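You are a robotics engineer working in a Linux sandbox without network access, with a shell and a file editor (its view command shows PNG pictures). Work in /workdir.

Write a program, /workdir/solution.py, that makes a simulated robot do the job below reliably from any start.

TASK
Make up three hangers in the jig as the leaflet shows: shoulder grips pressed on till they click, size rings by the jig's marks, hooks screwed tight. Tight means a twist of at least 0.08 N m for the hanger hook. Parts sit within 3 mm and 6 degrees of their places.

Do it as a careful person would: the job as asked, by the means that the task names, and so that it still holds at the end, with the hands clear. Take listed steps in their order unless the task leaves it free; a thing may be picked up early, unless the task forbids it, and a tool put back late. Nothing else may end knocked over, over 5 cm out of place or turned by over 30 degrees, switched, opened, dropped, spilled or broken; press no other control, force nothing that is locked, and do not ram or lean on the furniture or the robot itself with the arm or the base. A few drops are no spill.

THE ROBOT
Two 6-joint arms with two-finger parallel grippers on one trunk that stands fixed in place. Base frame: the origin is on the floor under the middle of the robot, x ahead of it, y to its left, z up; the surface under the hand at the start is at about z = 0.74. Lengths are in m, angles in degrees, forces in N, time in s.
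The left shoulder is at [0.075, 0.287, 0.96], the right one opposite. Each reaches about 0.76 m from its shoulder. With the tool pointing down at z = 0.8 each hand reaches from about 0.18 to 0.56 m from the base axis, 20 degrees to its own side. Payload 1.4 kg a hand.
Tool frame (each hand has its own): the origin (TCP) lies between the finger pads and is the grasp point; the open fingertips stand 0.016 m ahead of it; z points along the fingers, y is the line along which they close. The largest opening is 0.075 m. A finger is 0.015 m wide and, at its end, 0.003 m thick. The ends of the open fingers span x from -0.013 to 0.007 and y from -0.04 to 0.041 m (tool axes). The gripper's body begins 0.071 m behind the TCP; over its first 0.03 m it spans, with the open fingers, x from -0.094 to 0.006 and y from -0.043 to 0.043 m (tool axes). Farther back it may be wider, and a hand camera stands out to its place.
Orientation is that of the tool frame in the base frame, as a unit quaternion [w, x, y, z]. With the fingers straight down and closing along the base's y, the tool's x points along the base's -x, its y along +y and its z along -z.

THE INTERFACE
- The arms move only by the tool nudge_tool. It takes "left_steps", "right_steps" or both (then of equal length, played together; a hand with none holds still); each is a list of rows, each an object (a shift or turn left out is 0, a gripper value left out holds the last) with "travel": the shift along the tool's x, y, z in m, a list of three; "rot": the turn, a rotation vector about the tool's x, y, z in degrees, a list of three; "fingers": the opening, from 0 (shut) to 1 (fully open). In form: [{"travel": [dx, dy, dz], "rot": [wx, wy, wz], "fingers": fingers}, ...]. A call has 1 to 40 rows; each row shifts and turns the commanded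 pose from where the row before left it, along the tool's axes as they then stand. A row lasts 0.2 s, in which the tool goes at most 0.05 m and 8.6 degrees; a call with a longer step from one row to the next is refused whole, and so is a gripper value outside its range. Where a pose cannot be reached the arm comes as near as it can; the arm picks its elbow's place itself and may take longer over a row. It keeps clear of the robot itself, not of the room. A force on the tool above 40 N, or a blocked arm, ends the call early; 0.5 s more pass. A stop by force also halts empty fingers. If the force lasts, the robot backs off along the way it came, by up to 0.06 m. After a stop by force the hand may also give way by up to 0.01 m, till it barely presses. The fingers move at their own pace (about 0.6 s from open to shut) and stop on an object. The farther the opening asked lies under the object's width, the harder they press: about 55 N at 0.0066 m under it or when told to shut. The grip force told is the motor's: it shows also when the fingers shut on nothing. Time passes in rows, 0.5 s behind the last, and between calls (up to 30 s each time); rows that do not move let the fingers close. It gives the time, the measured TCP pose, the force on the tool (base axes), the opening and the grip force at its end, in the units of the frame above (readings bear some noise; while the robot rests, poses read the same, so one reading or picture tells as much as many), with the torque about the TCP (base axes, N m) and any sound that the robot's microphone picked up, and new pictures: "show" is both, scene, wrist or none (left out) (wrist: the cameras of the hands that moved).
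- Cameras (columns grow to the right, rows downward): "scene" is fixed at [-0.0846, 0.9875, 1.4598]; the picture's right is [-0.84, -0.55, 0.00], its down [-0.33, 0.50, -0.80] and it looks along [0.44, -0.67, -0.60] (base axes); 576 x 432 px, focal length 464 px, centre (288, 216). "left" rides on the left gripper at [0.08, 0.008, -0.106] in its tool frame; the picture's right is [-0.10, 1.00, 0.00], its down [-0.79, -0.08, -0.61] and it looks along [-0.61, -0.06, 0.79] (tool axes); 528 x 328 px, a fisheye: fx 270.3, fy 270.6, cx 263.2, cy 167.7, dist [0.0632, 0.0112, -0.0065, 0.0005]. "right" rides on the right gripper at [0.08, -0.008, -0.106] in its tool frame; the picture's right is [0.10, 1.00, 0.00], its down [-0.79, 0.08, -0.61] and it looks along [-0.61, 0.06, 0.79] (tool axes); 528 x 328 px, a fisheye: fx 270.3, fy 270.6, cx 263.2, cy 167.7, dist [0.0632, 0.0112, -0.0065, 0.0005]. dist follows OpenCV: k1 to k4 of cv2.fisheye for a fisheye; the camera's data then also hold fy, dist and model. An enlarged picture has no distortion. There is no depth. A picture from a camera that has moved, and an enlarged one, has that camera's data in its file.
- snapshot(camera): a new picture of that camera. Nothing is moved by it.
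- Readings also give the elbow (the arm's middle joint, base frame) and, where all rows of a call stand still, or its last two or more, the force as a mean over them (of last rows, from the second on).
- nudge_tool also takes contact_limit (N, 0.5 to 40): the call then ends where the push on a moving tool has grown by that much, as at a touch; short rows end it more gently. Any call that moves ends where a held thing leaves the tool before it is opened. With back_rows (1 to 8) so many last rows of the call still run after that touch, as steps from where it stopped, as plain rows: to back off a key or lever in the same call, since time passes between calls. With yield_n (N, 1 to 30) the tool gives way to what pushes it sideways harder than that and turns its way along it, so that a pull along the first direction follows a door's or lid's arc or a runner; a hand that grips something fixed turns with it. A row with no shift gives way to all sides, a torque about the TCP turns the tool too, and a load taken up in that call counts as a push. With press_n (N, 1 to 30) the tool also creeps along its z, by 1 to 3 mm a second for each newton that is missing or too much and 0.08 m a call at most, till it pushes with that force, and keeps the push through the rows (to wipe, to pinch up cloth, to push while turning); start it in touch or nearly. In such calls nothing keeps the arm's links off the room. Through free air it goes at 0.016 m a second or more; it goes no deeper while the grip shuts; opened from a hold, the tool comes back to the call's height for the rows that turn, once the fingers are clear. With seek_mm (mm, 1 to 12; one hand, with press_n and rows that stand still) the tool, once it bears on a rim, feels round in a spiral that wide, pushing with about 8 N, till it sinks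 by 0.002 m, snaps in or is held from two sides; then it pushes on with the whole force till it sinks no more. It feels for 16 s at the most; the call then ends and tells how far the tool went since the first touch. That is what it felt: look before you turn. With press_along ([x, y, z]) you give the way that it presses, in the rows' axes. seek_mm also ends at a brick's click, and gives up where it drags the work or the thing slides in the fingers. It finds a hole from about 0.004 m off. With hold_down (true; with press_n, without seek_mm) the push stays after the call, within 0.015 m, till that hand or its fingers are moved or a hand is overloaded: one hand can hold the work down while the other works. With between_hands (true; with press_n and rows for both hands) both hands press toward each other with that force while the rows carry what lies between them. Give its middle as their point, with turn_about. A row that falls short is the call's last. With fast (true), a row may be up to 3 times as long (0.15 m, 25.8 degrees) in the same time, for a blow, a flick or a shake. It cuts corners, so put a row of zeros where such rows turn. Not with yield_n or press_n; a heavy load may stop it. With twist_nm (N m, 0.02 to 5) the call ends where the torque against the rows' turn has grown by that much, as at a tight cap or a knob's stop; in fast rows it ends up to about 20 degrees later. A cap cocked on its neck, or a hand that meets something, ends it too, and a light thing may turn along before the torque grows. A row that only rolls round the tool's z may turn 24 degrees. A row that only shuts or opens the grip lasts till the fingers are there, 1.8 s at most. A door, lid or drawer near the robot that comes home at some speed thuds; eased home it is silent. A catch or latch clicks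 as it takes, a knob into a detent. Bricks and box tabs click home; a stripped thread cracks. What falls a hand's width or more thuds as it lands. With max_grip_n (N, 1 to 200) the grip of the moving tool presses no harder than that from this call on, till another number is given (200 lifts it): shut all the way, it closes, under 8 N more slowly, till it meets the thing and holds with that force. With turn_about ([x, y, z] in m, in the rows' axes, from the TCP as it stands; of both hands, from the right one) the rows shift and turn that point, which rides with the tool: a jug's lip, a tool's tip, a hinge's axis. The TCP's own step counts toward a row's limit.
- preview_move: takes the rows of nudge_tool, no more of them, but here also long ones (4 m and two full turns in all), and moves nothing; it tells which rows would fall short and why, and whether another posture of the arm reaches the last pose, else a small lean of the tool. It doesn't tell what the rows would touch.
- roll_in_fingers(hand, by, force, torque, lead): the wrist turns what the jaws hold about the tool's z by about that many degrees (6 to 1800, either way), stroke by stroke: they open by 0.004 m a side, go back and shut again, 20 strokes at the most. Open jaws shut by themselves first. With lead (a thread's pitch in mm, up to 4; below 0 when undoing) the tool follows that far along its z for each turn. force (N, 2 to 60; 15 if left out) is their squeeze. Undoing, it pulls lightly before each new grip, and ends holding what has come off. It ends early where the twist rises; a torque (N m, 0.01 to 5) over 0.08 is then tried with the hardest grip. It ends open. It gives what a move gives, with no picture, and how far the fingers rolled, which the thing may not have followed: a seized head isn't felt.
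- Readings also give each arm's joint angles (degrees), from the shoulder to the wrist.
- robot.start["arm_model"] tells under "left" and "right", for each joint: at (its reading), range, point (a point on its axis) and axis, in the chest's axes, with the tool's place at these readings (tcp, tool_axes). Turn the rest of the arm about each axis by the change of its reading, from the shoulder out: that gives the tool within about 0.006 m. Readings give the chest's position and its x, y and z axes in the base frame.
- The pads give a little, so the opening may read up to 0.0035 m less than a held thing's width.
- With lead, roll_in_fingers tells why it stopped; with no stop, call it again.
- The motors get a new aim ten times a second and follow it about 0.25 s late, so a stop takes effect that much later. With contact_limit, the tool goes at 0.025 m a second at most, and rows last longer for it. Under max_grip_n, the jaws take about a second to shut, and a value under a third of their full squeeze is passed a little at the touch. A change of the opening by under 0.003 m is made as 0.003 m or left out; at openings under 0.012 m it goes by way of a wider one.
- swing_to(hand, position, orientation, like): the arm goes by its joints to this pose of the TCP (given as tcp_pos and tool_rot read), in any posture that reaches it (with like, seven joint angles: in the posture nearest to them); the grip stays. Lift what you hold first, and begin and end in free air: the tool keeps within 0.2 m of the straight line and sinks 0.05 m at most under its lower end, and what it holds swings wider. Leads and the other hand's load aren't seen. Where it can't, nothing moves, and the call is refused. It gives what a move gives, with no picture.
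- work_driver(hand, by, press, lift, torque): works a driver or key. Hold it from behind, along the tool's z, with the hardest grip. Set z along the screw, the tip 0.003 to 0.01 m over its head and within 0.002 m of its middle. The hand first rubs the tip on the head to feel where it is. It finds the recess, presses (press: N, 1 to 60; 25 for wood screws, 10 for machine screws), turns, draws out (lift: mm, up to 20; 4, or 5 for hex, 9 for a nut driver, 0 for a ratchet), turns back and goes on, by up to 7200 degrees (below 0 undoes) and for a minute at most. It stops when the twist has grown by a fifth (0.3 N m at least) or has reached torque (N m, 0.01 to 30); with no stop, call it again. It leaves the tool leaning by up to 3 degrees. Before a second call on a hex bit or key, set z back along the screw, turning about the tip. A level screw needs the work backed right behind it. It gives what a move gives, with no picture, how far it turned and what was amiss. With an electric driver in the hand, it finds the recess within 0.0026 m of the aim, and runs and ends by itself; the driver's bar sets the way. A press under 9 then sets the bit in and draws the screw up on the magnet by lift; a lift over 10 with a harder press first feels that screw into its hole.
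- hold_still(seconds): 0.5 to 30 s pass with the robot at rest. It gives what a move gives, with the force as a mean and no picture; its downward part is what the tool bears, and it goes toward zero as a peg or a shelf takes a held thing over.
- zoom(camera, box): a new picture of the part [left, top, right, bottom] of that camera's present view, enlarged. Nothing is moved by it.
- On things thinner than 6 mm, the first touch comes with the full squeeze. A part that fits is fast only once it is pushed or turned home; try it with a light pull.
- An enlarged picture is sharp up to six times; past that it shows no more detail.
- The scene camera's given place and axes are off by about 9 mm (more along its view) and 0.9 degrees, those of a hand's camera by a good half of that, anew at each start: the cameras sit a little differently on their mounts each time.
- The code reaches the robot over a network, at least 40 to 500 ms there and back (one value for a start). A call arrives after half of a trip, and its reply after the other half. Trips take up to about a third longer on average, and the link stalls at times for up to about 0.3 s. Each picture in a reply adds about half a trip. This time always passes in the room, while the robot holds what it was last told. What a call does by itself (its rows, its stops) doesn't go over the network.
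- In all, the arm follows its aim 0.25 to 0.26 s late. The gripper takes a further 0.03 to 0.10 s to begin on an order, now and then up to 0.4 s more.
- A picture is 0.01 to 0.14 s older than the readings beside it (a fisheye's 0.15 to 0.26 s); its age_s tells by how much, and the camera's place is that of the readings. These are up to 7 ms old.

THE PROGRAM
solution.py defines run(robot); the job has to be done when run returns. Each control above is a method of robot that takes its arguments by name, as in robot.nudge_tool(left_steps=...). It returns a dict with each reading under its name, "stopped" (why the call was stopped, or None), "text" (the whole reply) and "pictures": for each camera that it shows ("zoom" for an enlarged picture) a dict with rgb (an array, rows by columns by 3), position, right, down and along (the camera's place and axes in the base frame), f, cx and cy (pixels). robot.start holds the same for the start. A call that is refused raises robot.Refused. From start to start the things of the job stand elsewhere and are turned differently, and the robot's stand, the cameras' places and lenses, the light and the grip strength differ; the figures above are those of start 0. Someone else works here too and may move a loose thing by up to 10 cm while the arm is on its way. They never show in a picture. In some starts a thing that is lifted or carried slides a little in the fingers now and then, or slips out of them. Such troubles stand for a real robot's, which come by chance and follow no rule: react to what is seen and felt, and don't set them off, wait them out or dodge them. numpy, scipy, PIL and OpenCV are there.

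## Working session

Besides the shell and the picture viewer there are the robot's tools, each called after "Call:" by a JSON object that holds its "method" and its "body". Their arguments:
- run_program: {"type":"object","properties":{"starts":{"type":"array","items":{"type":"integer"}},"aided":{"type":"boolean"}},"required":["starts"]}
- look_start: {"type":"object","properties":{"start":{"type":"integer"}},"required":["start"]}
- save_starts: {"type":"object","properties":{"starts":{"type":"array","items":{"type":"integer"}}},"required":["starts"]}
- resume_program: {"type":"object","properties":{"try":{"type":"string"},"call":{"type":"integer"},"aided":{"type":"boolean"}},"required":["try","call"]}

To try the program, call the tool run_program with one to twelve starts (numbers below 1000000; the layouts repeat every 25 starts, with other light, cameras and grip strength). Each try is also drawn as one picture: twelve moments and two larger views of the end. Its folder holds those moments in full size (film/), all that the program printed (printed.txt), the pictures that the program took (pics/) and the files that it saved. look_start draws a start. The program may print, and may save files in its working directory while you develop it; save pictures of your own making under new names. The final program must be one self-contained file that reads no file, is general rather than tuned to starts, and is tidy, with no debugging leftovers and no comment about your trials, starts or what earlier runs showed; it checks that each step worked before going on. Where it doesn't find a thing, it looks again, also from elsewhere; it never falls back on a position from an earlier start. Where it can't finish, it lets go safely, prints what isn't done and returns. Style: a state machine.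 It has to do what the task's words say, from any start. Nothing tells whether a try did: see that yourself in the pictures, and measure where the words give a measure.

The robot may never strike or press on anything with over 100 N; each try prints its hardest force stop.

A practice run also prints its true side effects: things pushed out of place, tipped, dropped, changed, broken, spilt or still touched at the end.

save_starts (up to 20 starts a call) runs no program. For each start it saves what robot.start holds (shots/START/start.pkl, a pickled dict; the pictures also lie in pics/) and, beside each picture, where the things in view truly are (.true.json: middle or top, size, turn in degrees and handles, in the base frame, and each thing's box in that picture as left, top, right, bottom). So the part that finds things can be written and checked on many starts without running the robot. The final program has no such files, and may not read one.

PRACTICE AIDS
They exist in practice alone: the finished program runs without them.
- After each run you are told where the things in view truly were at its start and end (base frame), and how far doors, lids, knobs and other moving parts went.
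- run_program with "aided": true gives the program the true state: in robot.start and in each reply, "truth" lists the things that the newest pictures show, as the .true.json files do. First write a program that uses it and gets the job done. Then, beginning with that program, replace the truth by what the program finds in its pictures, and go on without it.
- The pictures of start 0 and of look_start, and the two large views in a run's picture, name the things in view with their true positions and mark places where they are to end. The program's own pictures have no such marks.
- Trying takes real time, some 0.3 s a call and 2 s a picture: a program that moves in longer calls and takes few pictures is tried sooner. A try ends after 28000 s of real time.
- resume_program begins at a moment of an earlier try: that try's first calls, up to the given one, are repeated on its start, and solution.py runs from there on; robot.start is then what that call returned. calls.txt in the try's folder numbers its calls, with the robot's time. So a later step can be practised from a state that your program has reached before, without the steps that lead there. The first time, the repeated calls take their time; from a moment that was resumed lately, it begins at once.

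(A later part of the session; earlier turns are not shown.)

```bash
cd /workdir && cat src/i_handling.py
```

```text
# ---------------------------------------------------------------- taking and putting

def take(cell, arm, thing, grasp):
    """Comes down on a thing by sight, grips it and lifts it."""
    cell.park(cell.other(arm))
    arm.fingers(grasp.width + FINGER_ROOM)
    cell.travel(arm, arm.joints(backed(thing.pose @ grasp.pose, HOVER + 0.02 * (thing.kind == 'hook'))))
    for doubt, height in ((6, 14 * MM), (2, 5 * MM), (1, 0.0)):
        if not sight(cell, arm, thing, doubt, doubt, focus(thing, thing.pose @ grasp.pose)):
            raise Trouble(f'the {thing.kind} is not where it was', thing)
        arm.glide(backed(thing.pose @ grasp.pose, height))
        arm.relax()
    arm.settle(thing.pose @ grasp.pose, np.ones(6))
    off_centre = step_between(thing.pose @ grasp.pose, arm.tool)
    arm.fingers(0)
    arm.rest()
    NOTE('gripped', arm, thing, off_centre)
    if abs(arm.gap - grasp.width + 1.3 * MM) > min(3 * MM, grasp.width / 3):
        raise Trouble(f'the fingers did not get the {thing.kind}', thing)
    arm.load, arm.held_gap, thing.askew = thing, arm.gap, False
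    arm.hold = inverse(grasp.pose @ from_step(off_centre * [1, 0, 1, 0, 1, 0]))
    arm.glide(raised(arm.tool, HOVER))
    arm.relax()
    sight_load(cell, arm)


def let_go(arm, room=FINGER_ROOM):
    """Opens the fingers and draws them clear."""
    arm.load = None
    arm.fingers(arm.gap + room)
    arm.glide(backed(arm.tool, HOVER), 0.25)
    arm.relax()


def hover_over(cell, arm, pose):
    """Brings the load to a centimetre over a pose, with looks at jig and load; tells whether the load was seen."""
    cell.park(cell.other(arm))
    for height in (28 * MM, 11 * MM):
        cell.travel(arm, arm.joints(raised(pose @ inverse(arm.hold), height)))
        register(cell, arm)
        seen = sight_load(cell, arm)
    return seen


def put_down(cell, arm, spot):
    """Sets the load on the table."""
    thing = arm.load
    hover_over(cell, arm, spot.pose)
    tool, point = spot.pose @ inverse(arm.hold), carry(arm.hold, thing.shape.middle)
    arm.line_up(tool, np.array([2, 2, 1, 0.7, 0.7, 2]), point)
    arm.lower(point, carry(tool, point)[2] - 3 * MM)
    landed, thing.pose = thing.pose, shift(z=TABLE) @ thing.stance
    thing.slide_to(landed)
    let_go(arm)
    if not sight(cell, arm, thing, 3, 3, focus(thing, tool)):
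        raise Trouble(f'the {thing.kind} did not stay where it was put', thing)


def eyes_on(cell, arm, point):
    """This arm, and the other one too if it can bring its camera to see a point from the side."""
    helper, own_ray = cell.other(arm), point - (arm.tool @ arm.camera)[:3, 3]
    if not cell.move_to_side_view(helper, point + np.array([[0, 0, 2], [0, 0, 8]]) * MM, own_ray):
        return [arm]
    register(cell, helper)
    return [arm, helper]


def height_over(thing, pose):
    """How high (mm) a thing stands over a pose; endless if it is beside it."""
    guided = np.array([0, 0, COMB_HEIGHT * (thing.kind == 'bar')])
    offset = carry(inverse(pose) @ thing.pose, guided) - guided
    return offset[2] / MM if np.linalg.norm(offset[:2]) < 3.5 * MM else np.inf


def seen_height(cell, arm, thing, spot):
    """How high (mm) the camera, from where it is, shows a part over its spot; endless if it is not seen there."""
    pose = thing.pose
    try:
        turn = rz(heading(spot.pose[:3, :3].T @ pose[:3, 0]))
        home = sight_at_spot(cell, [arm], thing, spot, turn, (0.7, 0.7, 2, 1, 1, 5))
        NOTE('depth', thing, home)
        return height_over(thing, home)
    except Unseen:
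        return np.inf
    finally:
        thing.pose = pose


def check_seat(thing, spot, home):
    """Marks a part that stands too high in its spot, as that was seen, or a grip that stands askew."""
    tilt = angle_between(thing.pose[:3, 2], home[:3, 2]) * (thing.kind == 'grip')
    if height_over(thing, home) > FITTINGS[thing.kind].rest + 3.5 or tilt > 4:
        thing.pose, thing.askew = spot.pose @ inverse(home) @ thing.pose, True
        raise Trouble(f'the {thing.kind} does not sit right in its spot')


def aim_load(cell, eyes, spot):
    """Lines the load up by sight, so that lowering brings it to the entry of its spot. Gives the spot as seen."""
    arm, fitting = eyes[0], FITTINGS[eyes[0].load.kind]
    for attempt in range(4):
        home = sight_at_spot(cell, eyes, arm.load, spot)
        goal, point = raised(home, fitting.entry * MM) @ inverse(arm.hold), arm.hold[:3, 3]
        NOTE('miss', arm, goal, point)
        if attempt == 3 or (attempt and (abs(arm.landing_miss(goal, point) / fitting.tolerance) < 1.5).all()):
            return home
        arm.line_up(goal, np.array(fitting.tolerance), point)


def lower_in(cell, eyes, spot):
    """Lowers the load into its spot and tells whether it went in; if not, it is lifted out again."""
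    arm, thing, fitting = eyes[0], eyes[0].load, FITTINGS[eyes[0].load.kind]
    home = aim_load(cell, eyes, spot)
    for depth in (fitting.depth, fitting.depth - 2):
        if thing.kind == 'bar':
            arm.lower(arm.hold[:3, 3], min(thing.pose[2, 3], home[2, 3] + (fitting.entry - 3) * MM))
            arm.glide(raised(home, depth * MM) @ inverse(arm.hold), 0.2)
            arm.relax()
        else:
            arm.lower(arm.hold[:3, 3], home[2, 3] + depth * MM)
        home = sight_at_spot(cell, eyes, thing, spot)
        NOTE('depth', thing, home)
        if height_over(thing, home) < fitting.limit:
            return True
    arm.glide(raised(arm.tool, home[2, 3] + (fitting.entry + 12) * MM - thing.pose[2, 3]), 0.25)
    arm.relax()
    return False


def set_on(cell, arm, spot):
    """Sets the load on the thing that takes it, watched from two sides, and lets go."""
    thing, fitting = arm.load, FITTINGS[arm.load.kind]
    entry = raised(spot.pose, fitting.entry * MM)
    if not hover_over(cell, arm, entry):
        raise Trouble(f'the {thing.kind} does not sit well in the fingers')
    eyes = eyes_on(cell, arm, entry[:3, 3] + [0, 0, COMB_HEIGHT * (thing.kind == 'bar')])
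    if not any(lower_in(cell, eyes, spot) for _ in range(3)):
        raise Trouble(f'the {thing.kind} does not go on')
    offset = rz(heading(spot.pose[:3, :3].T @ thing.pose[:3, 0])) @ shift(z=fitting.rest * MM)
    let_go(arm, fitting.room * MM)
    home = sight_at_spot(cell, eyes, thing, spot, offset, (1, 1, 3, 2, 2, 2))
    NOTE('depth', thing, home)
    check_seat(thing, spot, home)


# ---------------------------------------------------------------- pressing a grip on

PRESS_FORCES, LASTING_DEFLECTION = (4, 8, 17, 21), 5.0
DOWNWARD = np.array([0, 0, -1.0])


def pressing_pose(top, azimuth, tilt):
    """The tool pose that touches a grip's top, and the fingertip point that does so."""
    tool = aimed(azimuth, tilt)
    tip = FINGER_TIP[carry(tool, FINGER_TIP)[:, 2].argmin()]
    return shift(*(top - carry(tool, tip))) @ tool, tip


def plan_pressing(cell, grip, top):
    """The arm, azimuth and tilt with which the soft joints give least, and the hand is free even if it tilts on."""
    choices, costs = [], []
    for arm, turn, tilt in itertools.product(cell.arms, range(-60, 61, 20), range(-10, 61, 4)):
        azimuth = heading(top - arm_base(arm.hand)) + turn
        tool, tip = pressing_pose(top, azimuth, tilt)
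        cost = tool_costs(arm, tool) + (tilt / 60) ** 2 + 0.3 * arm.parked
        if np.isfinite(cost):
            give = abs(arm.deflection(arm.joints(tool), DOWNWARD * PRESS_FORCES[-1], tip)).max()
            choices.append((arm, azimuth, tilt))
            costs.append((cost + (give / 12) ** 2) * cell.random.uniform(1, 1.1))
    for more, k in itertools.product((8, 0), cheapest(np.array(costs), 150)):
        arm, azimuth, tilt = choices[k]
        if all(hand_is_free(cell, arm, pressing_pose(top, azimuth, t)[0], 0.0, grip) for t in (tilt, tilt + more)):
            return arm, (azimuth, tilt)
    raise Trouble('no arm can press on the grip')


def push_till_click(arm, tip):
    """Pushes down harder and harder by aiming beyond the posture, easing off after each push."""
    for newtons in PRESS_FORCES:
        push = arm.deflection(arm.q, DOWNWARD * newtons, tip)
        eased = push * min(1, LASTING_DEFLECTION / abs(push).max())
        arm.drive([arm.q + push] * 4 + [arm.q + eased] * 2)
        NOTE('press', arm, newtons, push, tip)
        if arm.heard:
            break


def press(cell, grip, spot):
    """Presses on a grip that stands in its notch with the shut fingertips. Gives the arm used."""
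    top, standing = np.array([0, 0, GRIP_HEIGHT]), shift(z=FITTINGS['grip'].rest * MM)
    arm, way = plan_pressing(cell, grip, carry(spot.pose @ standing, top))
    cell.park(cell.other(arm))
    arm.fingers(0)
    cell.travel(arm, arm.joints(raised(pressing_pose(carry(spot.pose @ standing, top), *way)[0], 25 * MM)))
    register(cell, arm)
    home = sight_at_spot(cell, [arm], grip, spot, standing, (1, 1, 2, 2, 2, 2))
    NOTE('home', grip, home)
    check_seat(grip, spot, home)
    tool, tip = pressing_pose(carry(grip.pose, top), *way)
    arm.glide(raised(tool, 11 * MM))
    arm.line_up(tool, np.array([0.7, 1, 1, 3, 3, 3]), tip)
    arm.heard = ''
    arm.lower(tip, carry(tool, tip)[2] - 4 * MM)
    with contextlib.suppress(Trouble):
        push_till_click(arm, tip)
    if arm.synced:
        arm.relax()
    else:
        arm.sync(1.5)
    arm.glide(raised(arm.tool, HOVER))
    arm.relax()
    return arm


def press_home(cell, grip, spot):
    """Presses a grip till it clicks; one that stays silent through three presses must be seen to be home already."""
    for _ in range(3):
        arm = press(cell, grip, spot)
        if arm.heard:
            return
    if seen_height(cell, arm, grip, spot) > 0.7:
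        raise Trouble('the grip did not click home')


# ---------------------------------------------------------------- screwing a hook on

STROKE, SHORTEST_STROKE, MOST_STROKES, PINCH_FORCE = 180, 35, 20, 15


def screwing_pose(apex, ahead, turn):
    """The tool pose with this way of the fingers that pinches the top of a loop which has this heading."""
    closing, pose = unit(np.cross(ahead, rz(turn)[:3, 0])), shift(*apex)
    pose[:3, :3] = np.c_[np.cross(closing, ahead), closing, ahead]
    return pose @ shift(*-PAD)


def plan_screwing(cell, hook, apex):
    """The arm, the most upright way of its fingers, and the heading at which its strokes end."""
    choices, costs = [], []
    for arm, turn, tilt, end in itertools.product(cell.arms, range(-40, 41, 20), range(0, 66, 5), (62, 72, 82)):
        azimuth = heading(apex - arm_base(arm.hand)) + turn
        ahead, turns = aimed(azimuth, tilt)[:3, 2], azimuth + end + np.linspace(0, STROKE + SHORTEST_STROKE, 9)
        tools = np.array([screwing_pose(apex, ahead, turn) for turn in turns])
        choices.append((arm, ahead, turns[0], tools))
        costs.append(strain(arm.model.rough_joints(tools)).max() + (tilt / 35) ** 2)
    for arm, ahead, end, tools in [choices[k] for k in cheapest(np.array(costs), 60)]:
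        if all(hand_is_free(cell, arm, tool, 24 * MM, hook) for tool in tools):
            return arm, ahead, end
    raise Trouble('no arm can turn the hook')


def arc(arm, apex, ahead, first, last):
    """The postures in which the fingers go round from one heading of the loop to another."""
    turns = np.linspace(first, last, 2 + int(abs(last - first) / 10))
    return [arm.joints(screwing_pose(apex, ahead, turn)) for turn in turns]


def stroke(arm, apex, ahead, start, end):
    """Pinches the loop and turns it, the harder the more the pads slant, till it pries them apart or they slide off.

    Gives the angle through which they held it, and whether they were pried apart.
    """
    swept, force = 0.0, 0.0
    with contextlib.suppress(SlidOff):
        for first, last in itertools.pairwise(np.linspace(start, end, 2 + int((start - end) / 24))):
            wanted = PINCH_FORCE / (1 - screwing_pose(apex, ahead, (first + last) / 2)[2, 1] ** 2)
            if abs(wanted - force) > 0.2 * wanted:
                arm.fingers(0, wanted)
                arm.rest()
                force = wanted
            arm.move(arc(arm, apex, ahead, first, last)[1:], 0.8, slack=9)
            NOTE('turned', arm, last - end, force)
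            if arm.gap < 1.5 * MM:
                break
            swept = start - last
            if arm.gap > 8 * MM:
                return swept, True
    return swept, False


def screw_tight(cell, hook, spot):
    """Turns a hook that stands on its stud by half turns, till it is down and no longer follows the fingers."""
    axis = shift(*spot.pose[:3, 3])
    spot, top = spot._replace(pose=axis), np.array([0, 0, LOOP_HEIGHT + LOOP_RADIUS])
    offset = shift(z=np.clip(hook.pose[2, 3] - axis[2, 3], 0, 4 * MM)) @ rz(heading(hook.pose[:3, 0]))
    arm, ahead, end = plan_screwing(cell, hook, carry(axis @ offset, top))
    back, middle = ahead * (0.025 + LOOP_RADIUS * (1 + ahead[2])), end + STROKE / 2
    cell.park(cell.other(arm))
    arm.fingers(24 * MM)
    cell.travel(arm, arm.joints(screwing_pose(carry(axis @ offset, top) - back, ahead, middle)))
    swept, pried = 0.0, False
    for _ in range(MOST_STROKES):
        register(cell, arm)
        home = sight_at_spot(cell, [arm], hook, spot, offset @ rz(-swept), (0.7, 0.7, 1.5, 1, 1, 20),
                             np.arange(20, min(swept + 10, 90), 20))
        NOTE('depth', hook, home)
        height, turn = height_over(hook, home), heading(hook.pose[:3, 0])
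        followed = wrap(heading(offset[:3, 0]) - turn - swept / 2) + swept / 2
        if height > 8:
            raise Trouble('the hook is off its stud')
        if height < 2.2 and swept and (pried or followed < min(12, swept - 25)):
            return
        offset = shift(z=np.clip(height, 0, 4) * MM) @ rz(turn)
        apex = carry(axis @ offset, top) - [0, 0, MM]
        start = end + SHORTEST_STROKE + (turn - end - SHORTEST_STROKE) % STROKE
        arm.move(arc(arm, apex - back, ahead, middle, start))
        arm.glide(screwing_pose(apex, ahead, start))
        arm.settle(screwing_pose(apex, ahead, start), np.array([1, 1, 1.5, 2, 2, 2]), PAD, 5)
        swept, pried = stroke(arm, apex, ahead, start, end)
        arm.relax()
        arm.fingers(24 * MM)
        arm.glide(screwing_pose(apex - back, ahead, start - swept))
        arm.move(arc(arm, apex - back, ahead, start - swept, middle))
        arm.relax()
    raise Trouble('the hook does not get tight')
```

```bash
cd /workdir && cat src/g_cell.py src/f_finding.py
```

```text
# ---------------------------------------------------------------- the work place, and ways through it

LEAFLET = box_shape(205, 380, -250, 250, 0, 275)
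TRUNK = Shape([block(-200, 150, -480, 480, 780, 915), block(-20, 130, -380, 380, 915, 1010)])
WAY_MARGIN, TRUNK_MARGIN = 22 * MM, 12 * MM


def lifted(arm, q, height):
    """A posture above this one, drawn in toward the shoulder if the arm is too short for it."""
    tool = arm.model.tool(q)
    inward = unit(np.r_[(arm_base(arm.hand) - tool[:3, 3])[:2], 0])
    for back in (0, 0.03, 0.06):
        above = arm.model.rough_joints(shift(*inward * back) @ raised(tool, height))
        if np.isfinite(strain(above)):
            return above
    return q - SHOULDER * height / 0.009


class Cell:
    """Both arms, all that is known of the things around them, and free ways among these."""

    def __init__(self, robot):
        self.robot, self.arms = robot, [Arm(robot, hand) for hand in SIDE]
        self.jig, self.things, self.random = None, [], np.random.default_rng(0)

    def of_kind(self, kind):
        return [thing for thing in self.things if thing.kind == kind]

    def other(self, arm):
        return self.arms[self.arms[0] is arm]

    def by_nearness(self, point):
        return sorted(self.arms, key=lambda arm: np.linalg.norm(point - arm_base(arm.hand)))

    def placed(self, ignore=()):
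        return [(thing.shape, thing.pose) for thing in [self.jig, *self.things] if thing and thing not in ignore]

    def obstacles(self, ignore=()):
        return self.placed(ignore) + ([(LEAFLET, self.jig.pose)] if self.jig else [])

    def screens(self, ignore=()):
        """What may hide a thing from a camera."""
        return [arm.screen() for arm in self.arms] + self.placed(ignore)

    def rooms(self, arm, q, gap, ignore=(), alone=False, most=0.03):
        """How far the arm stays from each thing in a posture; `alone` leaves out load, table and other arm."""
        def limb_room(points, radius, shape, pose):
            return shape.distance(carry(inverse(pose), points), most + radius) - radius

        links, hand = arm.model.links(q), hand_shape(round(gap / MM))
        upper_arm = np.linspace(links[1][:3, 3], links[2][:3, 3], 8)
        forearm = np.vstack([np.linspace(links[k][:3, 3], links[k + 1][:3, 3], 6) for k in (2, 3)])
        moving, obstacles = [(hand, links[-1])], self.obstacles((*ignore, arm.load)) + [(TRUNK, arm.model.base_error())]
        rooms = [separation(hand, forward(q, arm.hand), TRUNK, shift(TRUNK_MARGIN), most)]
        if not alone:
            moving += [(arm.load.shape, links[-1] @ arm.hold)] if arm.load else []
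            obstacles += self.other(arm).body()
            rooms += [carry(pose, shape.points)[:, 2].min() - TABLE for shape, pose in moving]
        rooms += [min(limb_room(forearm, 0.04, *obstacle), *(separation(*part, *obstacle, most) for part in moving))
                  for obstacle in obstacles]
        rooms += [limb_room(forearm, 0.04, *part) for part in moving[1:]]
        return np.array(rooms + [limb_room(upper_arm, 0.035, *part) for part in moving])

    def _leg_is_free(self, arm, a, b, rooms_a, rooms_b):
        """Whether the straight way between two postures keeps its distance from each thing, or gains it from an end."""
        count = int(abs(b - a).max() / 2.5) + 2
        for k in sorted(range(1, count), key=lambda k: -(k & -k)):
            need = np.minimum(rooms_a + (k - 1) * 2 * MM, rooms_b + (count - k - 1) * 2 * MM).clip(max=WAY_MARGIN)
            if (self.rooms(arm, a + (b - a) * k / count, arm.gap) < need - 1.5 * MM).any():
                return False
        return True

    def _way(self, arm, goal, samples):
        """The shortest free way through postures that lie above and about the straight one, or None."""
        random = self.random
        nodes = [arm.q, goal] + [lifted(arm, q, height) for q in (arm.q, goal) for height in (0.025, 0.05, 0.1, 0.16)]
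        for _ in range(samples):
            blend = arm.q + (goal - arm.q) * np.clip(random.uniform(-0.2, 1.2) + random.normal(0, 0.2, 6), 0, 1)
            nodes.append(lifted(arm, blend, random.uniform(0, 0.22)) + random.normal(0, samples / 20, 6))
        nodes = np.clip(nodes, JOINT_LOW + 2, JOINT_HIGH - 2)
        nodes[:2] = arm.q, goal
        rooms = np.array([self.rooms(arm, q, arm.gap) for q in nodes])
        at_ends = (rooms[:2].min(0) - MM).clip(max=WAY_MARGIN / 2)
        usable = np.r_[(rooms[:10] > at_ends).all(1), (rooms[10:] > WAY_MARGIN).all(1)]
        lengths = np.linalg.norm((nodes[:, None] - nodes) * [1, 1.5, 1, 0.5, 0.5, 0.4], axis=2) + 3
        lengths, free = np.where(np.outer(usable, usable), lengths, np.inf), set()
        for _ in range(3 * samples + 30):
            before, route = dijkstra(lengths, indices=1, return_predecessors=True)[1], [0]
            if before[0] < 0:
                break
            while route[-1] != 1:
                route.append(before[route[-1]])
            for leg in zip(route, route[1:]):
                if leg not in free and not self._leg_is_free(arm, *nodes[[*leg]], *rooms[[*leg]]):
                    lengths[leg] = lengths[leg[::-1]] = np.inf
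                    break
                free.add(leg)
            else:
                return list(nodes[route[1:]])
        return None

    def travel(self, arm, goal):
        """Takes the arm to these joint readings by a free way."""
        if not np.isfinite(goal).all():
            raise Trouble(f'the {arm.hand} arm cannot reach that far')
        if not arm.synced:
            arm.sync()
        path = next(filter(None, (self._way(arm, goal, samples) for samples in (0, 60, 250, 600))), None)
        if not path:
            raise Trouble(f'no free way for the {arm.hand} arm')
        arm.move(path, 0.6 if arm.load else 1.0)
        arm.sync()

    def park(self, arm):
        if not arm.parked:
            self.travel(arm, PARKED)

    def move_to_vantage(self, arm, point, distance, steep=25, turn=0):
        """Takes the camera to where it sees a point about `steep` degrees off the vertical; tells whether it can."""
        self.park(self.other(arm))
        radial, poses, costs = heading(point - arm_base(arm.hand)), [], []
        for azimuth, slant, far in itertools.product(range(-60, 61, 15), range(-10, 71, 10), (0.85, 1, 1.2, 1.5, 2)):
            camera = aimed(radial + azimuth, slant - 23) @ arm.camera
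            camera[:3, 3] = point - aimed(radial + azimuth, slant)[:3, 2] * distance * far
            poses.append(camera @ inverse(arm.camera))
            costs.append(((azimuth - turn) / 45) ** 2 + ((slant - steep) / 25) ** 2 + 8 * np.log(far) ** 2)
        joints = arm.model.rough_joints(np.array(poses))
        for k in cheapest(np.array(costs) + strain(joints), 40):
            if self.rooms(arm, joints[k], arm.gap).min() > 0.025:
                self.travel(arm, joints[k])
                return True
        return False

    def move_to_side_view(self, arm, points, across):
        """Takes the camera to where it sees these points at an angle to a level direction; tells whether it can."""
        middle, poses, costs = points.mean(0), [], []
        for azimuth, dip, far, aside, under in itertools.product(range(0, 360, 12), (12, 22, 32, 45),
                                                                 (0.2, 0.26, 0.33, 0.42), (-25, 0, 25), (0, 25)):
            camera = aimed(azimuth + aside, 90 - dip - 23 - under) @ arm.camera
            camera[:3, 3] = middle - aimed(azimuth, 90 - dip)[:3, 2] * far
            poses.append(camera @ inverse(arm.camera))
            slant = angle_between(aimed(azimuth, 90 - dip)[:3, 2], across)
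            costs.append(far / (np.sin(slant * DEG) ** 2 + 0.01) / 0.1 + dip / 30 + abs(aside) / 80 + under / 80)
        joints, other = arm.model.rough_joints(np.array(poses)), self.other(arm)
        screens = self.placed([other.load]) + other.body()
        for k in cheapest(np.array(costs) + strain(joints), 400):
            eye = (poses[k] @ arm.camera)[:3, 3]
            hidden = any(shape.hides(carry(inverse(pose), eye), carry(inverse(pose), points), 0).any()
                         for shape, pose in screens)
            if not hidden and self.rooms(arm, joints[k], arm.gap, most=0.06).min() > 0.05:
                self.travel(arm, joints[k])
                return True
        return False


# ---------------------------------------------------------------- looking at known things

JIG_CORNERS = np.array([0.3, -0.5]), np.array([0.8, 0.6])
WORK_CORNERS = np.array([-0.27, -0.68]), np.array([0.21, 0.68])
# The play of what a part is set on, and of a part in the fingers (along the tool's axes).
PLAY = {'jig': np.zeros((6, 6)), 'holder': spread([1.5, 1.5, 0.4, 0.3, 0.3, 1]),
        'bar': spread([0.5, 0.7, 0.3, 0.1, 1.2, 0.3], shift(z=30 * MM))}
HOLD_PLAY = {'bar': [1.5, 0.5, 1.5, 1, 3, 1], 'grip': [1.5, 0.5, 1.5, 1, 3, 1],
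             'ring': [1.5, 0.5, 1.5, 1, 3, 1], 'hook': [1.5, 0.7, 1.5, 2, 3, 2]}


def focus(thing, tool):
    """Where to look at a thing that a tool pose grasps: a bar is too long to be seen whole."""
    return tool[:3, 3] if thing.kind == 'bar' else thing.middle


def find(cell, arm, thing, doubt, point=None, radius=None, view=None, starts=(), rounds=5):
    """Fits a thing, near where it is taken to be, to a close look at it."""
    view = view or arm.look(thing.middle if point is None else point, radius or KINDS[thing.kind].radius)
    doubt = doubt + (0 if thing is arm.load else arm.model.doubt(arm.q, arm.trend, thing.pose))
    fit = search_fit(thing, [view], thing.pose, doubt, cell.screens([thing]), starts, rounds)
    NOTE('fit', arm, thing, [view], fit)
    return fit


def register(cell, arm, starts=()):
    """Corrects the arm's calibration by a look at the jig; tells whether the jig was seen."""
    fit = find(cell, arm, cell.jig, PLAY['jig'], starts=starts, rounds=12)
    if fit.good:
        arm.model.learn(arm.q, arm.trend, cell.jig.pose, fit, PLAY['jig'])
    return fit.good


def sight(cell, arm, thing, slide, turn, point=None):
    """Finds a resting thing anew, and corrects the arm's calibration by it; tells whether it was seen."""
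    doubt = thing.doubt(slide, turn)
    fit = find(cell, arm, thing, doubt, point)
    if fit.good:
        seen = inverse(arm.tool) @ fit.pose
        arm.model.learn(arm.q, arm.trend, thing.pose, fit, doubt)
        thing.slide_to(arm.tool @ seen)
    return fit.good


def sight_load(cell, arm):
    """Finds how the load sits in the fingers; tells whether it could."""
    thing = arm.load
    view = arm.look(focus(thing, arm.tool), KINDS[thing.kind].radius)
    for looseness in (1, 4):
        thing.pose = arm.tool @ arm.hold
        doubt = spread(np.multiply(HOLD_PLAY[thing.kind], looseness), inverse(arm.hold))
        fit = find(cell, arm, thing, doubt, view=view)
        if fit.good and fit.surprise < 30:
            thing.pose, arm.hold = fit.pose, inverse(arm.tool) @ fit.pose
            return True
    return False


def sight_at_spot(cell, eyes, thing, spot, offset=None, doubt=(2, 2, 2, 2, 2, 2), turns=()):
    """Finds a thing together with what it goes on, from each of these arms' cameras. Gives the spot's pose as seen.

    The thing is the first arm's load, or else expected at an offset from the spot, perhaps with one of some turns.
    Each further picture is shifted so that it shows the spot where the first one does.
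    """
    anchor, views, seen = spot.anchor, [], None
    height, radius = {'bar': (0.04, 0.2), 'hook': (0.03, 0.07)}.get(thing.kind, (0.012, 0.05))
    point = carry(spot.pose, [0, 0, height])
    thing.pose = thing.pose if offset is None else spot.pose @ offset
    for eye in eyes:
        view = eye.look(point, radius)
        fit = find(cell, eye, anchor, PLAY[anchor.kind], view=view)
        if fit.good:
            if anchor.kind == 'bar' and thing.kind != 'grip' and offset is None:
                stud = Fit(STUD, [view], fit.pose, np.array([1, 1, 0.01, 0.01, 0.01, 0.01]) * MM_DEG,
                           cell.screens([anchor]), (5, 3, 2))
                NOTE('stud', eye, view, fit, stud)
                fit = stud if stud.count >= 16 and stud.support > 0.7 else fit
            moved = fit.pose @ inverse(anchor.pose)
            seen = moved if seen is None else seen
            view.pose = shift(*(carry(seen, spot.pose[:3, 3]) - carry(moved, spot.pose[:3, 3]))) @ view.pose
            views.append(view)
    if not views:
        raise Unseen(f'the {anchor.kind} is not to be seen')
    thing.pose = thing.pose if offset is None else seen @ thing.pose
    screens = cell.screens([thing, anchor]) + [(anchor.shape, seen @ anchor.pose)]
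    fit = search_fit(thing, views, thing.pose, spread(doubt), screens, [thing.pose @ rz(turn) for turn in turns])
    NOTE('fit', eyes[0], thing, views, fit)
    if not fit.good:
        raise Unseen(f'the {thing.kind} is not to be seen at its spot', None if offset is None else thing)
    thing.pose = fit.pose
    if offset is None:
        eyes[0].hold = inverse(eyes[0].tool) @ fit.pose
    return seen @ spot.pose


# ---------------------------------------------------------------- looking for things

def look_for_jig(cell, arm):
    """Looks for the jig in the camera's whole view and ties the arm's calibration to it; tells whether it could."""
    view, screens = arm.look(), cell.screens([cell.jig])
    arm.tone = view.tone = table_tone(view, screens)
    for guess in resting_guesses(view, screens, 'jig', *JIG_CORNERS, 2):
        close = arm.look(guess.middle, 0.23)
        fit = search_fit(guess, [close], guess.pose, spread([25, 20, 20, 4, 4, 5]), screens, rounds=30)
        NOTE('fit', arm, guess, [close], fit)
        if fit.good:
            cell.jig = cell.jig or Thing('jig', shift(*fit.pose[:2, 3], TABLE) @ rz(heading(fit.pose[:3, 0])))
            return register(cell, arm, [fit.pose])
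    return False


def stands_alone(cell, thing):
    """Whether no known thing is where this one would be."""
    return all(shape.distance(carry(inverse(pose), [thing.middle]), 5 * MM) >= 5 * MM for shape, pose in cell.obstacles())


def confirmed(cell, arm, guess, poses, slide, turn):
    """The guess at whichever of these poses a close look bears out best, or None."""
    view, pairs = arm.look(guess.middle, 1.2 * guess.shape.radius + 0.02), []
    for pose in poses:
        thing = Thing(guess.kind, pose, guess.colour)
        pairs.append((find(cell, arm, thing, thing.doubt(slide, turn), view=view, rounds=1 if poses[1:] else 4), thing))
        if pairs[-1][0].support > 0.85 or max(fit.share for fit, _ in pairs) < 0.1:
            break
    fit, thing = max(pairs, key=lambda pair: pair[0].score)
    thing.slide_to(fit.pose)
    return thing if fit.good and fit.support > 0.68 and fit.share > 0.25 else None


def poses_to_try(guess, tumbled):
    """The poses that a thing may have that looks like this guess from afar."""
    stances = KINDS[guess.kind].stances
    place, turns = guess.pose @ inverse(stances[0]), sorted(range(-180, 180, 15), key=abs)
    if guess.kind == 'hook':
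        return [place @ rz(turn) @ stance for turn in turns[:3] for stance in HOOK_LYING]
    poses = [guess.pose @ rz(turn) for turn in (turns[:12] if guess.kind == 'grip' else [0])]
    if tumbled and guess.kind in ('grip', 'ring'):
        poses += [place @ rz(turn) @ stance for turn in turns for stance in stances[1:4]]
    return poses


def lacks(cell, kind, colour=None):
    """Whether fewer such things are known than the job has."""
    known = [thing for thing in cell.of_kind(kind) if colour in (None, thing.colour)]
    return len(known) < (1 if kind == 'ring' and colour else {'holder': 1, 'grip': 6}.get(kind, 3))


def look_for_parts(cell, arm, kinds, tumbled):
    """Adds what the camera's whole view shows of the things of these kinds that are still missing from the table."""
    view, corners = arm.look(), [corner + cell.jig.pose[:2, 3] for corner in WORK_CORNERS]
    for kind in kinds:
        screens = cell.screens() + [(LEAFLET, cell.jig.pose)]
        for guess in resting_guesses(view, screens, kind, *corners, 8) if lacks(cell, kind) else []:
            if lacks(cell, kind, guess.colour) and stands_alone(cell, guess):
                thing = confirmed(cell, arm, guess, poses_to_try(guess, tumbled), 5, 15 if kind == 'grip' else 8)
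                if thing and stands_alone(cell, thing):
                    cell.things.append(thing)


def look_at_spot(cell, arm, guess):
    """Adds a part, unless it is known, if the camera shows it where it is guessed; a hook may have any turn."""
    if lacks(cell, guess.kind, guess.colour) and not part_at(cell, guess.kind, guess.pose):
        poses = [guess.pose @ rz(turn) for turn in (range(0, 360, 45) if guess.kind == 'hook' else [0])]
        thing = confirmed(cell, arm, guess, poses, 2, 15 if guess.kind == 'hook' else 2)
        cell.things += [thing] if thing else []


def part_at(cell, kind, pose):
    """The part of this kind that is at the place of a pose, or None."""
    return next((part for part in cell.of_kind(kind) if np.linalg.norm(part.pose[:3, 3] - pose[:3, 3]) < 0.01), None)


def peg_feet(holder):
    return [holder.pose @ shift(peg, 0, HOLDER_HEIGHT) for peg in PEGS]


# ---------------------------------------------------------------- finding things on the table

def resting(shape, turn):
    """The pose, turned like this one, in which a shape touches the level 0 with its middle over the origin."""
    return shift(*-carry(turn, shape.middle)[:2], -carry(turn, shape.corners)[:, 2].min()) @ turn


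# A kind's shape and colours, the radius of a close look at it, and the support that a fit needs. Then the
# stances in which it may rest on the table and, for the first of these, the height of its top and the turns that differ.
Kind = collections.namedtuple('Kind', 'shape colours radius support stances top turns')
UPRIGHT, BAR_LYING = np.eye(4), shift(0.0495, 0, 0.006) @ ry(-90)
HOOK_LYING = [resting(HOOK, rx(94) @ rz(turn)) for turn in (0, 180)]
RING_TUMBLED = [resting(RING, ry(90))]
GRIP_TUMBLED = [resting(GRIP, turn) for turn in (ry(90), ry(180), rx(90), ry(-90), rx(-90))]
KINDS = {'jig': Kind(JIG, ['pale'], 0.2, 0.76, [UPRIGHT], 0.02, range(-12, 13, 4)),
         'holder': Kind(HOLDER, ['pale'], 0.12, 0.62, [UPRIGHT], 0.011, range(0, 180, 5)),
         'bar': Kind(BAR, ['brown'], 0.1, 0.65, [BAR_LYING, BAR_LYING @ rz(180), UPRIGHT], 0.009, range(0, 360, 4)),
         'ring': Kind(RING, ['yellow', 'green', 'red'], 0.045, 0.58, [UPRIGHT, *RING_TUMBLED], 0.009, [0]),
         'grip': Kind(GRIP, ['pale'], 0.045, 0.62, [UPRIGHT, *GRIP_TUMBLED], 0.012, range(0, 180, 15)),
         'hook': Kind(HOOK, ['brass'], 0.065, 0.55, [*HOOK_LYING, UPRIGHT], 0.005, range(0, 360, 8))}
CELL = 3 * MM


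class Thing:
    """A thing and where it is taken to be; `askew` marks a part that has to be set in its place anew."""

    askew = False

    def __init__(self, kind, pose, colour=None):
        self.kind, self.shape, self.pose = kind, KINDS[kind].shape, pose
        self.colour, self.least_support = colour or KINDS[kind].colours[0], KINDS[kind].support

    @property
    def middle(self):
        return carry(self.pose, self.shape.middle)

    @property
    def stance(self):
        """The way of resting on the table that is nearest to how the thing is turned."""
        return max(KINDS[self.kind].stances, key=lambda stance: stance[2, :3] @ self.pose[2, :3])

    def doubt(self, slide, turn):
        """Covariance, in the thing's axes, of a slide (mm) and a turn (degrees) on what it rests on."""
        lean = 1.5 if self.kind == 'hook' else 0.4
        return spread([slide, slide, 0.4, lean, lean, turn], inverse(self.pose) @ shift(*self.pose[:3, 3]))

    def slide_to(self, pose):
        """Takes on just that part of a new pose that is a slide and a turn on a level."""
        self.pose = rz(heading(pose[:3, :3] @ self.pose[0, :3])) @ self.pose
        self.pose[:2, 3] += (carry(pose, self.shape.middle) - self.middle)[:2]


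def covered(view, screens):
    """The pixels that these placed shapes cover."""
    mask = np.zeros(view.rgb.shape[:2], np.uint8)
    for shape, pose in screens:
        for solid in shape.solids:
            corners = carry(inverse(view.pose) @ pose, solid.corners[::len(solid.corners) // 24 + 1])
            points = np.vstack([(corners + corner) / 2 for corner in corners])
            pixels = view.pixels(points[points[:, 2] > 0.01]).clip(-3000, 3000).astype(np.int32)
            if len(pixels):
                cv2.fillConvexPoly(mask, cv2.convexHull(pixels), 1)
    return cv2.dilate(mask, np.ones((5, 5))) > 0


def table_tone(view, screens):
    """The logarithms of the red, green and blue of the bare table in a picture."""
    rows, columns = np.nonzero(~covered(view, screens))
    rows, columns = rows[::7], columns[::7]
    x, y = view.on_level(np.c_[columns, rows], TABLE)[:, :2].T
    pixels = np.log(view.smooth[rows, columns][(x > 0.25) & (x < 0.75) & (abs(y) < 0.8)] + 6)
    pixels = pixels[pixels[:, 1] > np.percentile(pixels[:, 1], 80) - 0.4]
    warmth = pixels[:, 0] - pixels[:, 2]
    return np.median(pixels[abs(warmth - np.percentile(warmth, 75)) < 0.05], axis=0)


@functools.lru_cache(maxsize=None)
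def footprint(kind, turn):
    """A thing seen from above, as a filter that scores 1 for a perfect match."""
    shape, pose = KINDS[kind].shape, rz(turn) @ KINDS[kind].stances[0]
    half = int(shape.radius / CELL) + 8
    inside = np.zeros((2 * half + 1, 2 * half + 1), np.uint8)
    for solid in shape.solids:
        cells = carry(pose, solid.corners)[:, 1::-1] / CELL + half
        cv2.fillConvexPoly(inside, cv2.convexHull((cells * 16).astype(np.int32)), 1, shift=4)
    border = cv2.dilate(inside, np.ones((11, 11))) - cv2.dilate(inside, np.ones((3, 3)))
    return (inside / inside.sum() - border / border.sum()).astype(np.float32)


def level_grid(low, high, z, step=CELL):
    """Points between two corners on a level, as an array of rows and columns."""
    return np.stack(np.meshgrid(*(np.arange(a, b, step) for a, b in zip(low, high)), [z], indexing='ij'), -1)[:, :, 0]


def resting_guesses(view, screens, kind, low, high, most):
    """What looks like this kind of thing on the table between two corners, the likeliest first."""
    shape, colours, _, _, stances, top, turns = KINDS[kind]
    grid = level_grid(low - shape.radius - 0.02, high + shape.radius + 0.02, TABLE + top)
    pixels, guesses = view.project(grid), []
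    seen = view.inside(pixels) & (view.sample(pixels, covered(view, screens).astype(np.float32)) < 0.5)
    allowed = ((grid[..., :2] >= low) & (grid[..., :2] <= high)).all(-1)
    for colour in colours:
        level = np.where(seen, view.shows(colour, pixels) - 0.5, 0).astype(np.float32)
        best, turned = np.zeros(level.shape), np.zeros(level.shape)
        for turn in turns:
            score = cv2.filter2D(level, -1, footprint(kind, turn), borderType=cv2.BORDER_CONSTANT) * allowed
            best, turned = np.maximum(best, score), np.where(score > best, turn, turned)
        for _ in range(most):
            cell = np.unravel_index(best.argmax(), best.shape)
            if best[cell] < 0.4:
                break
            pose = shift(*grid[cell][:2], TABLE) @ rz(turned[cell]) @ stances[0]
            guesses.append((best[cell], Thing(kind, pose, colour)))
            best[np.linalg.norm(grid - grid[cell], axis=2) < min(shape.radius, 0.04) + 0.004] = 0
    return [thing for _, thing in sorted(guesses, key=lambda guess: -guess[0])]


def mark_patches(view, screens, jig):
    """Per ring colour: the places across the jig, on a millimetre grid, at which its plate shows that colour."""
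    grid = level_grid((-0.1, -0.065), (0.1, 0.065), PLATE_HEIGHT + 0.3 * MM, MM).reshape(-1, 3)
    grid = grid[unhidden(view, carry(jig.pose, grid), screens, 0.0)]
    pixels = view.project(carry(jig.pose, grid))[None]
    return {colour: grid[view.shows(colour, pixels)[0], 0] for colour in KINDS['ring'].colours} if len(grid) else {}
```

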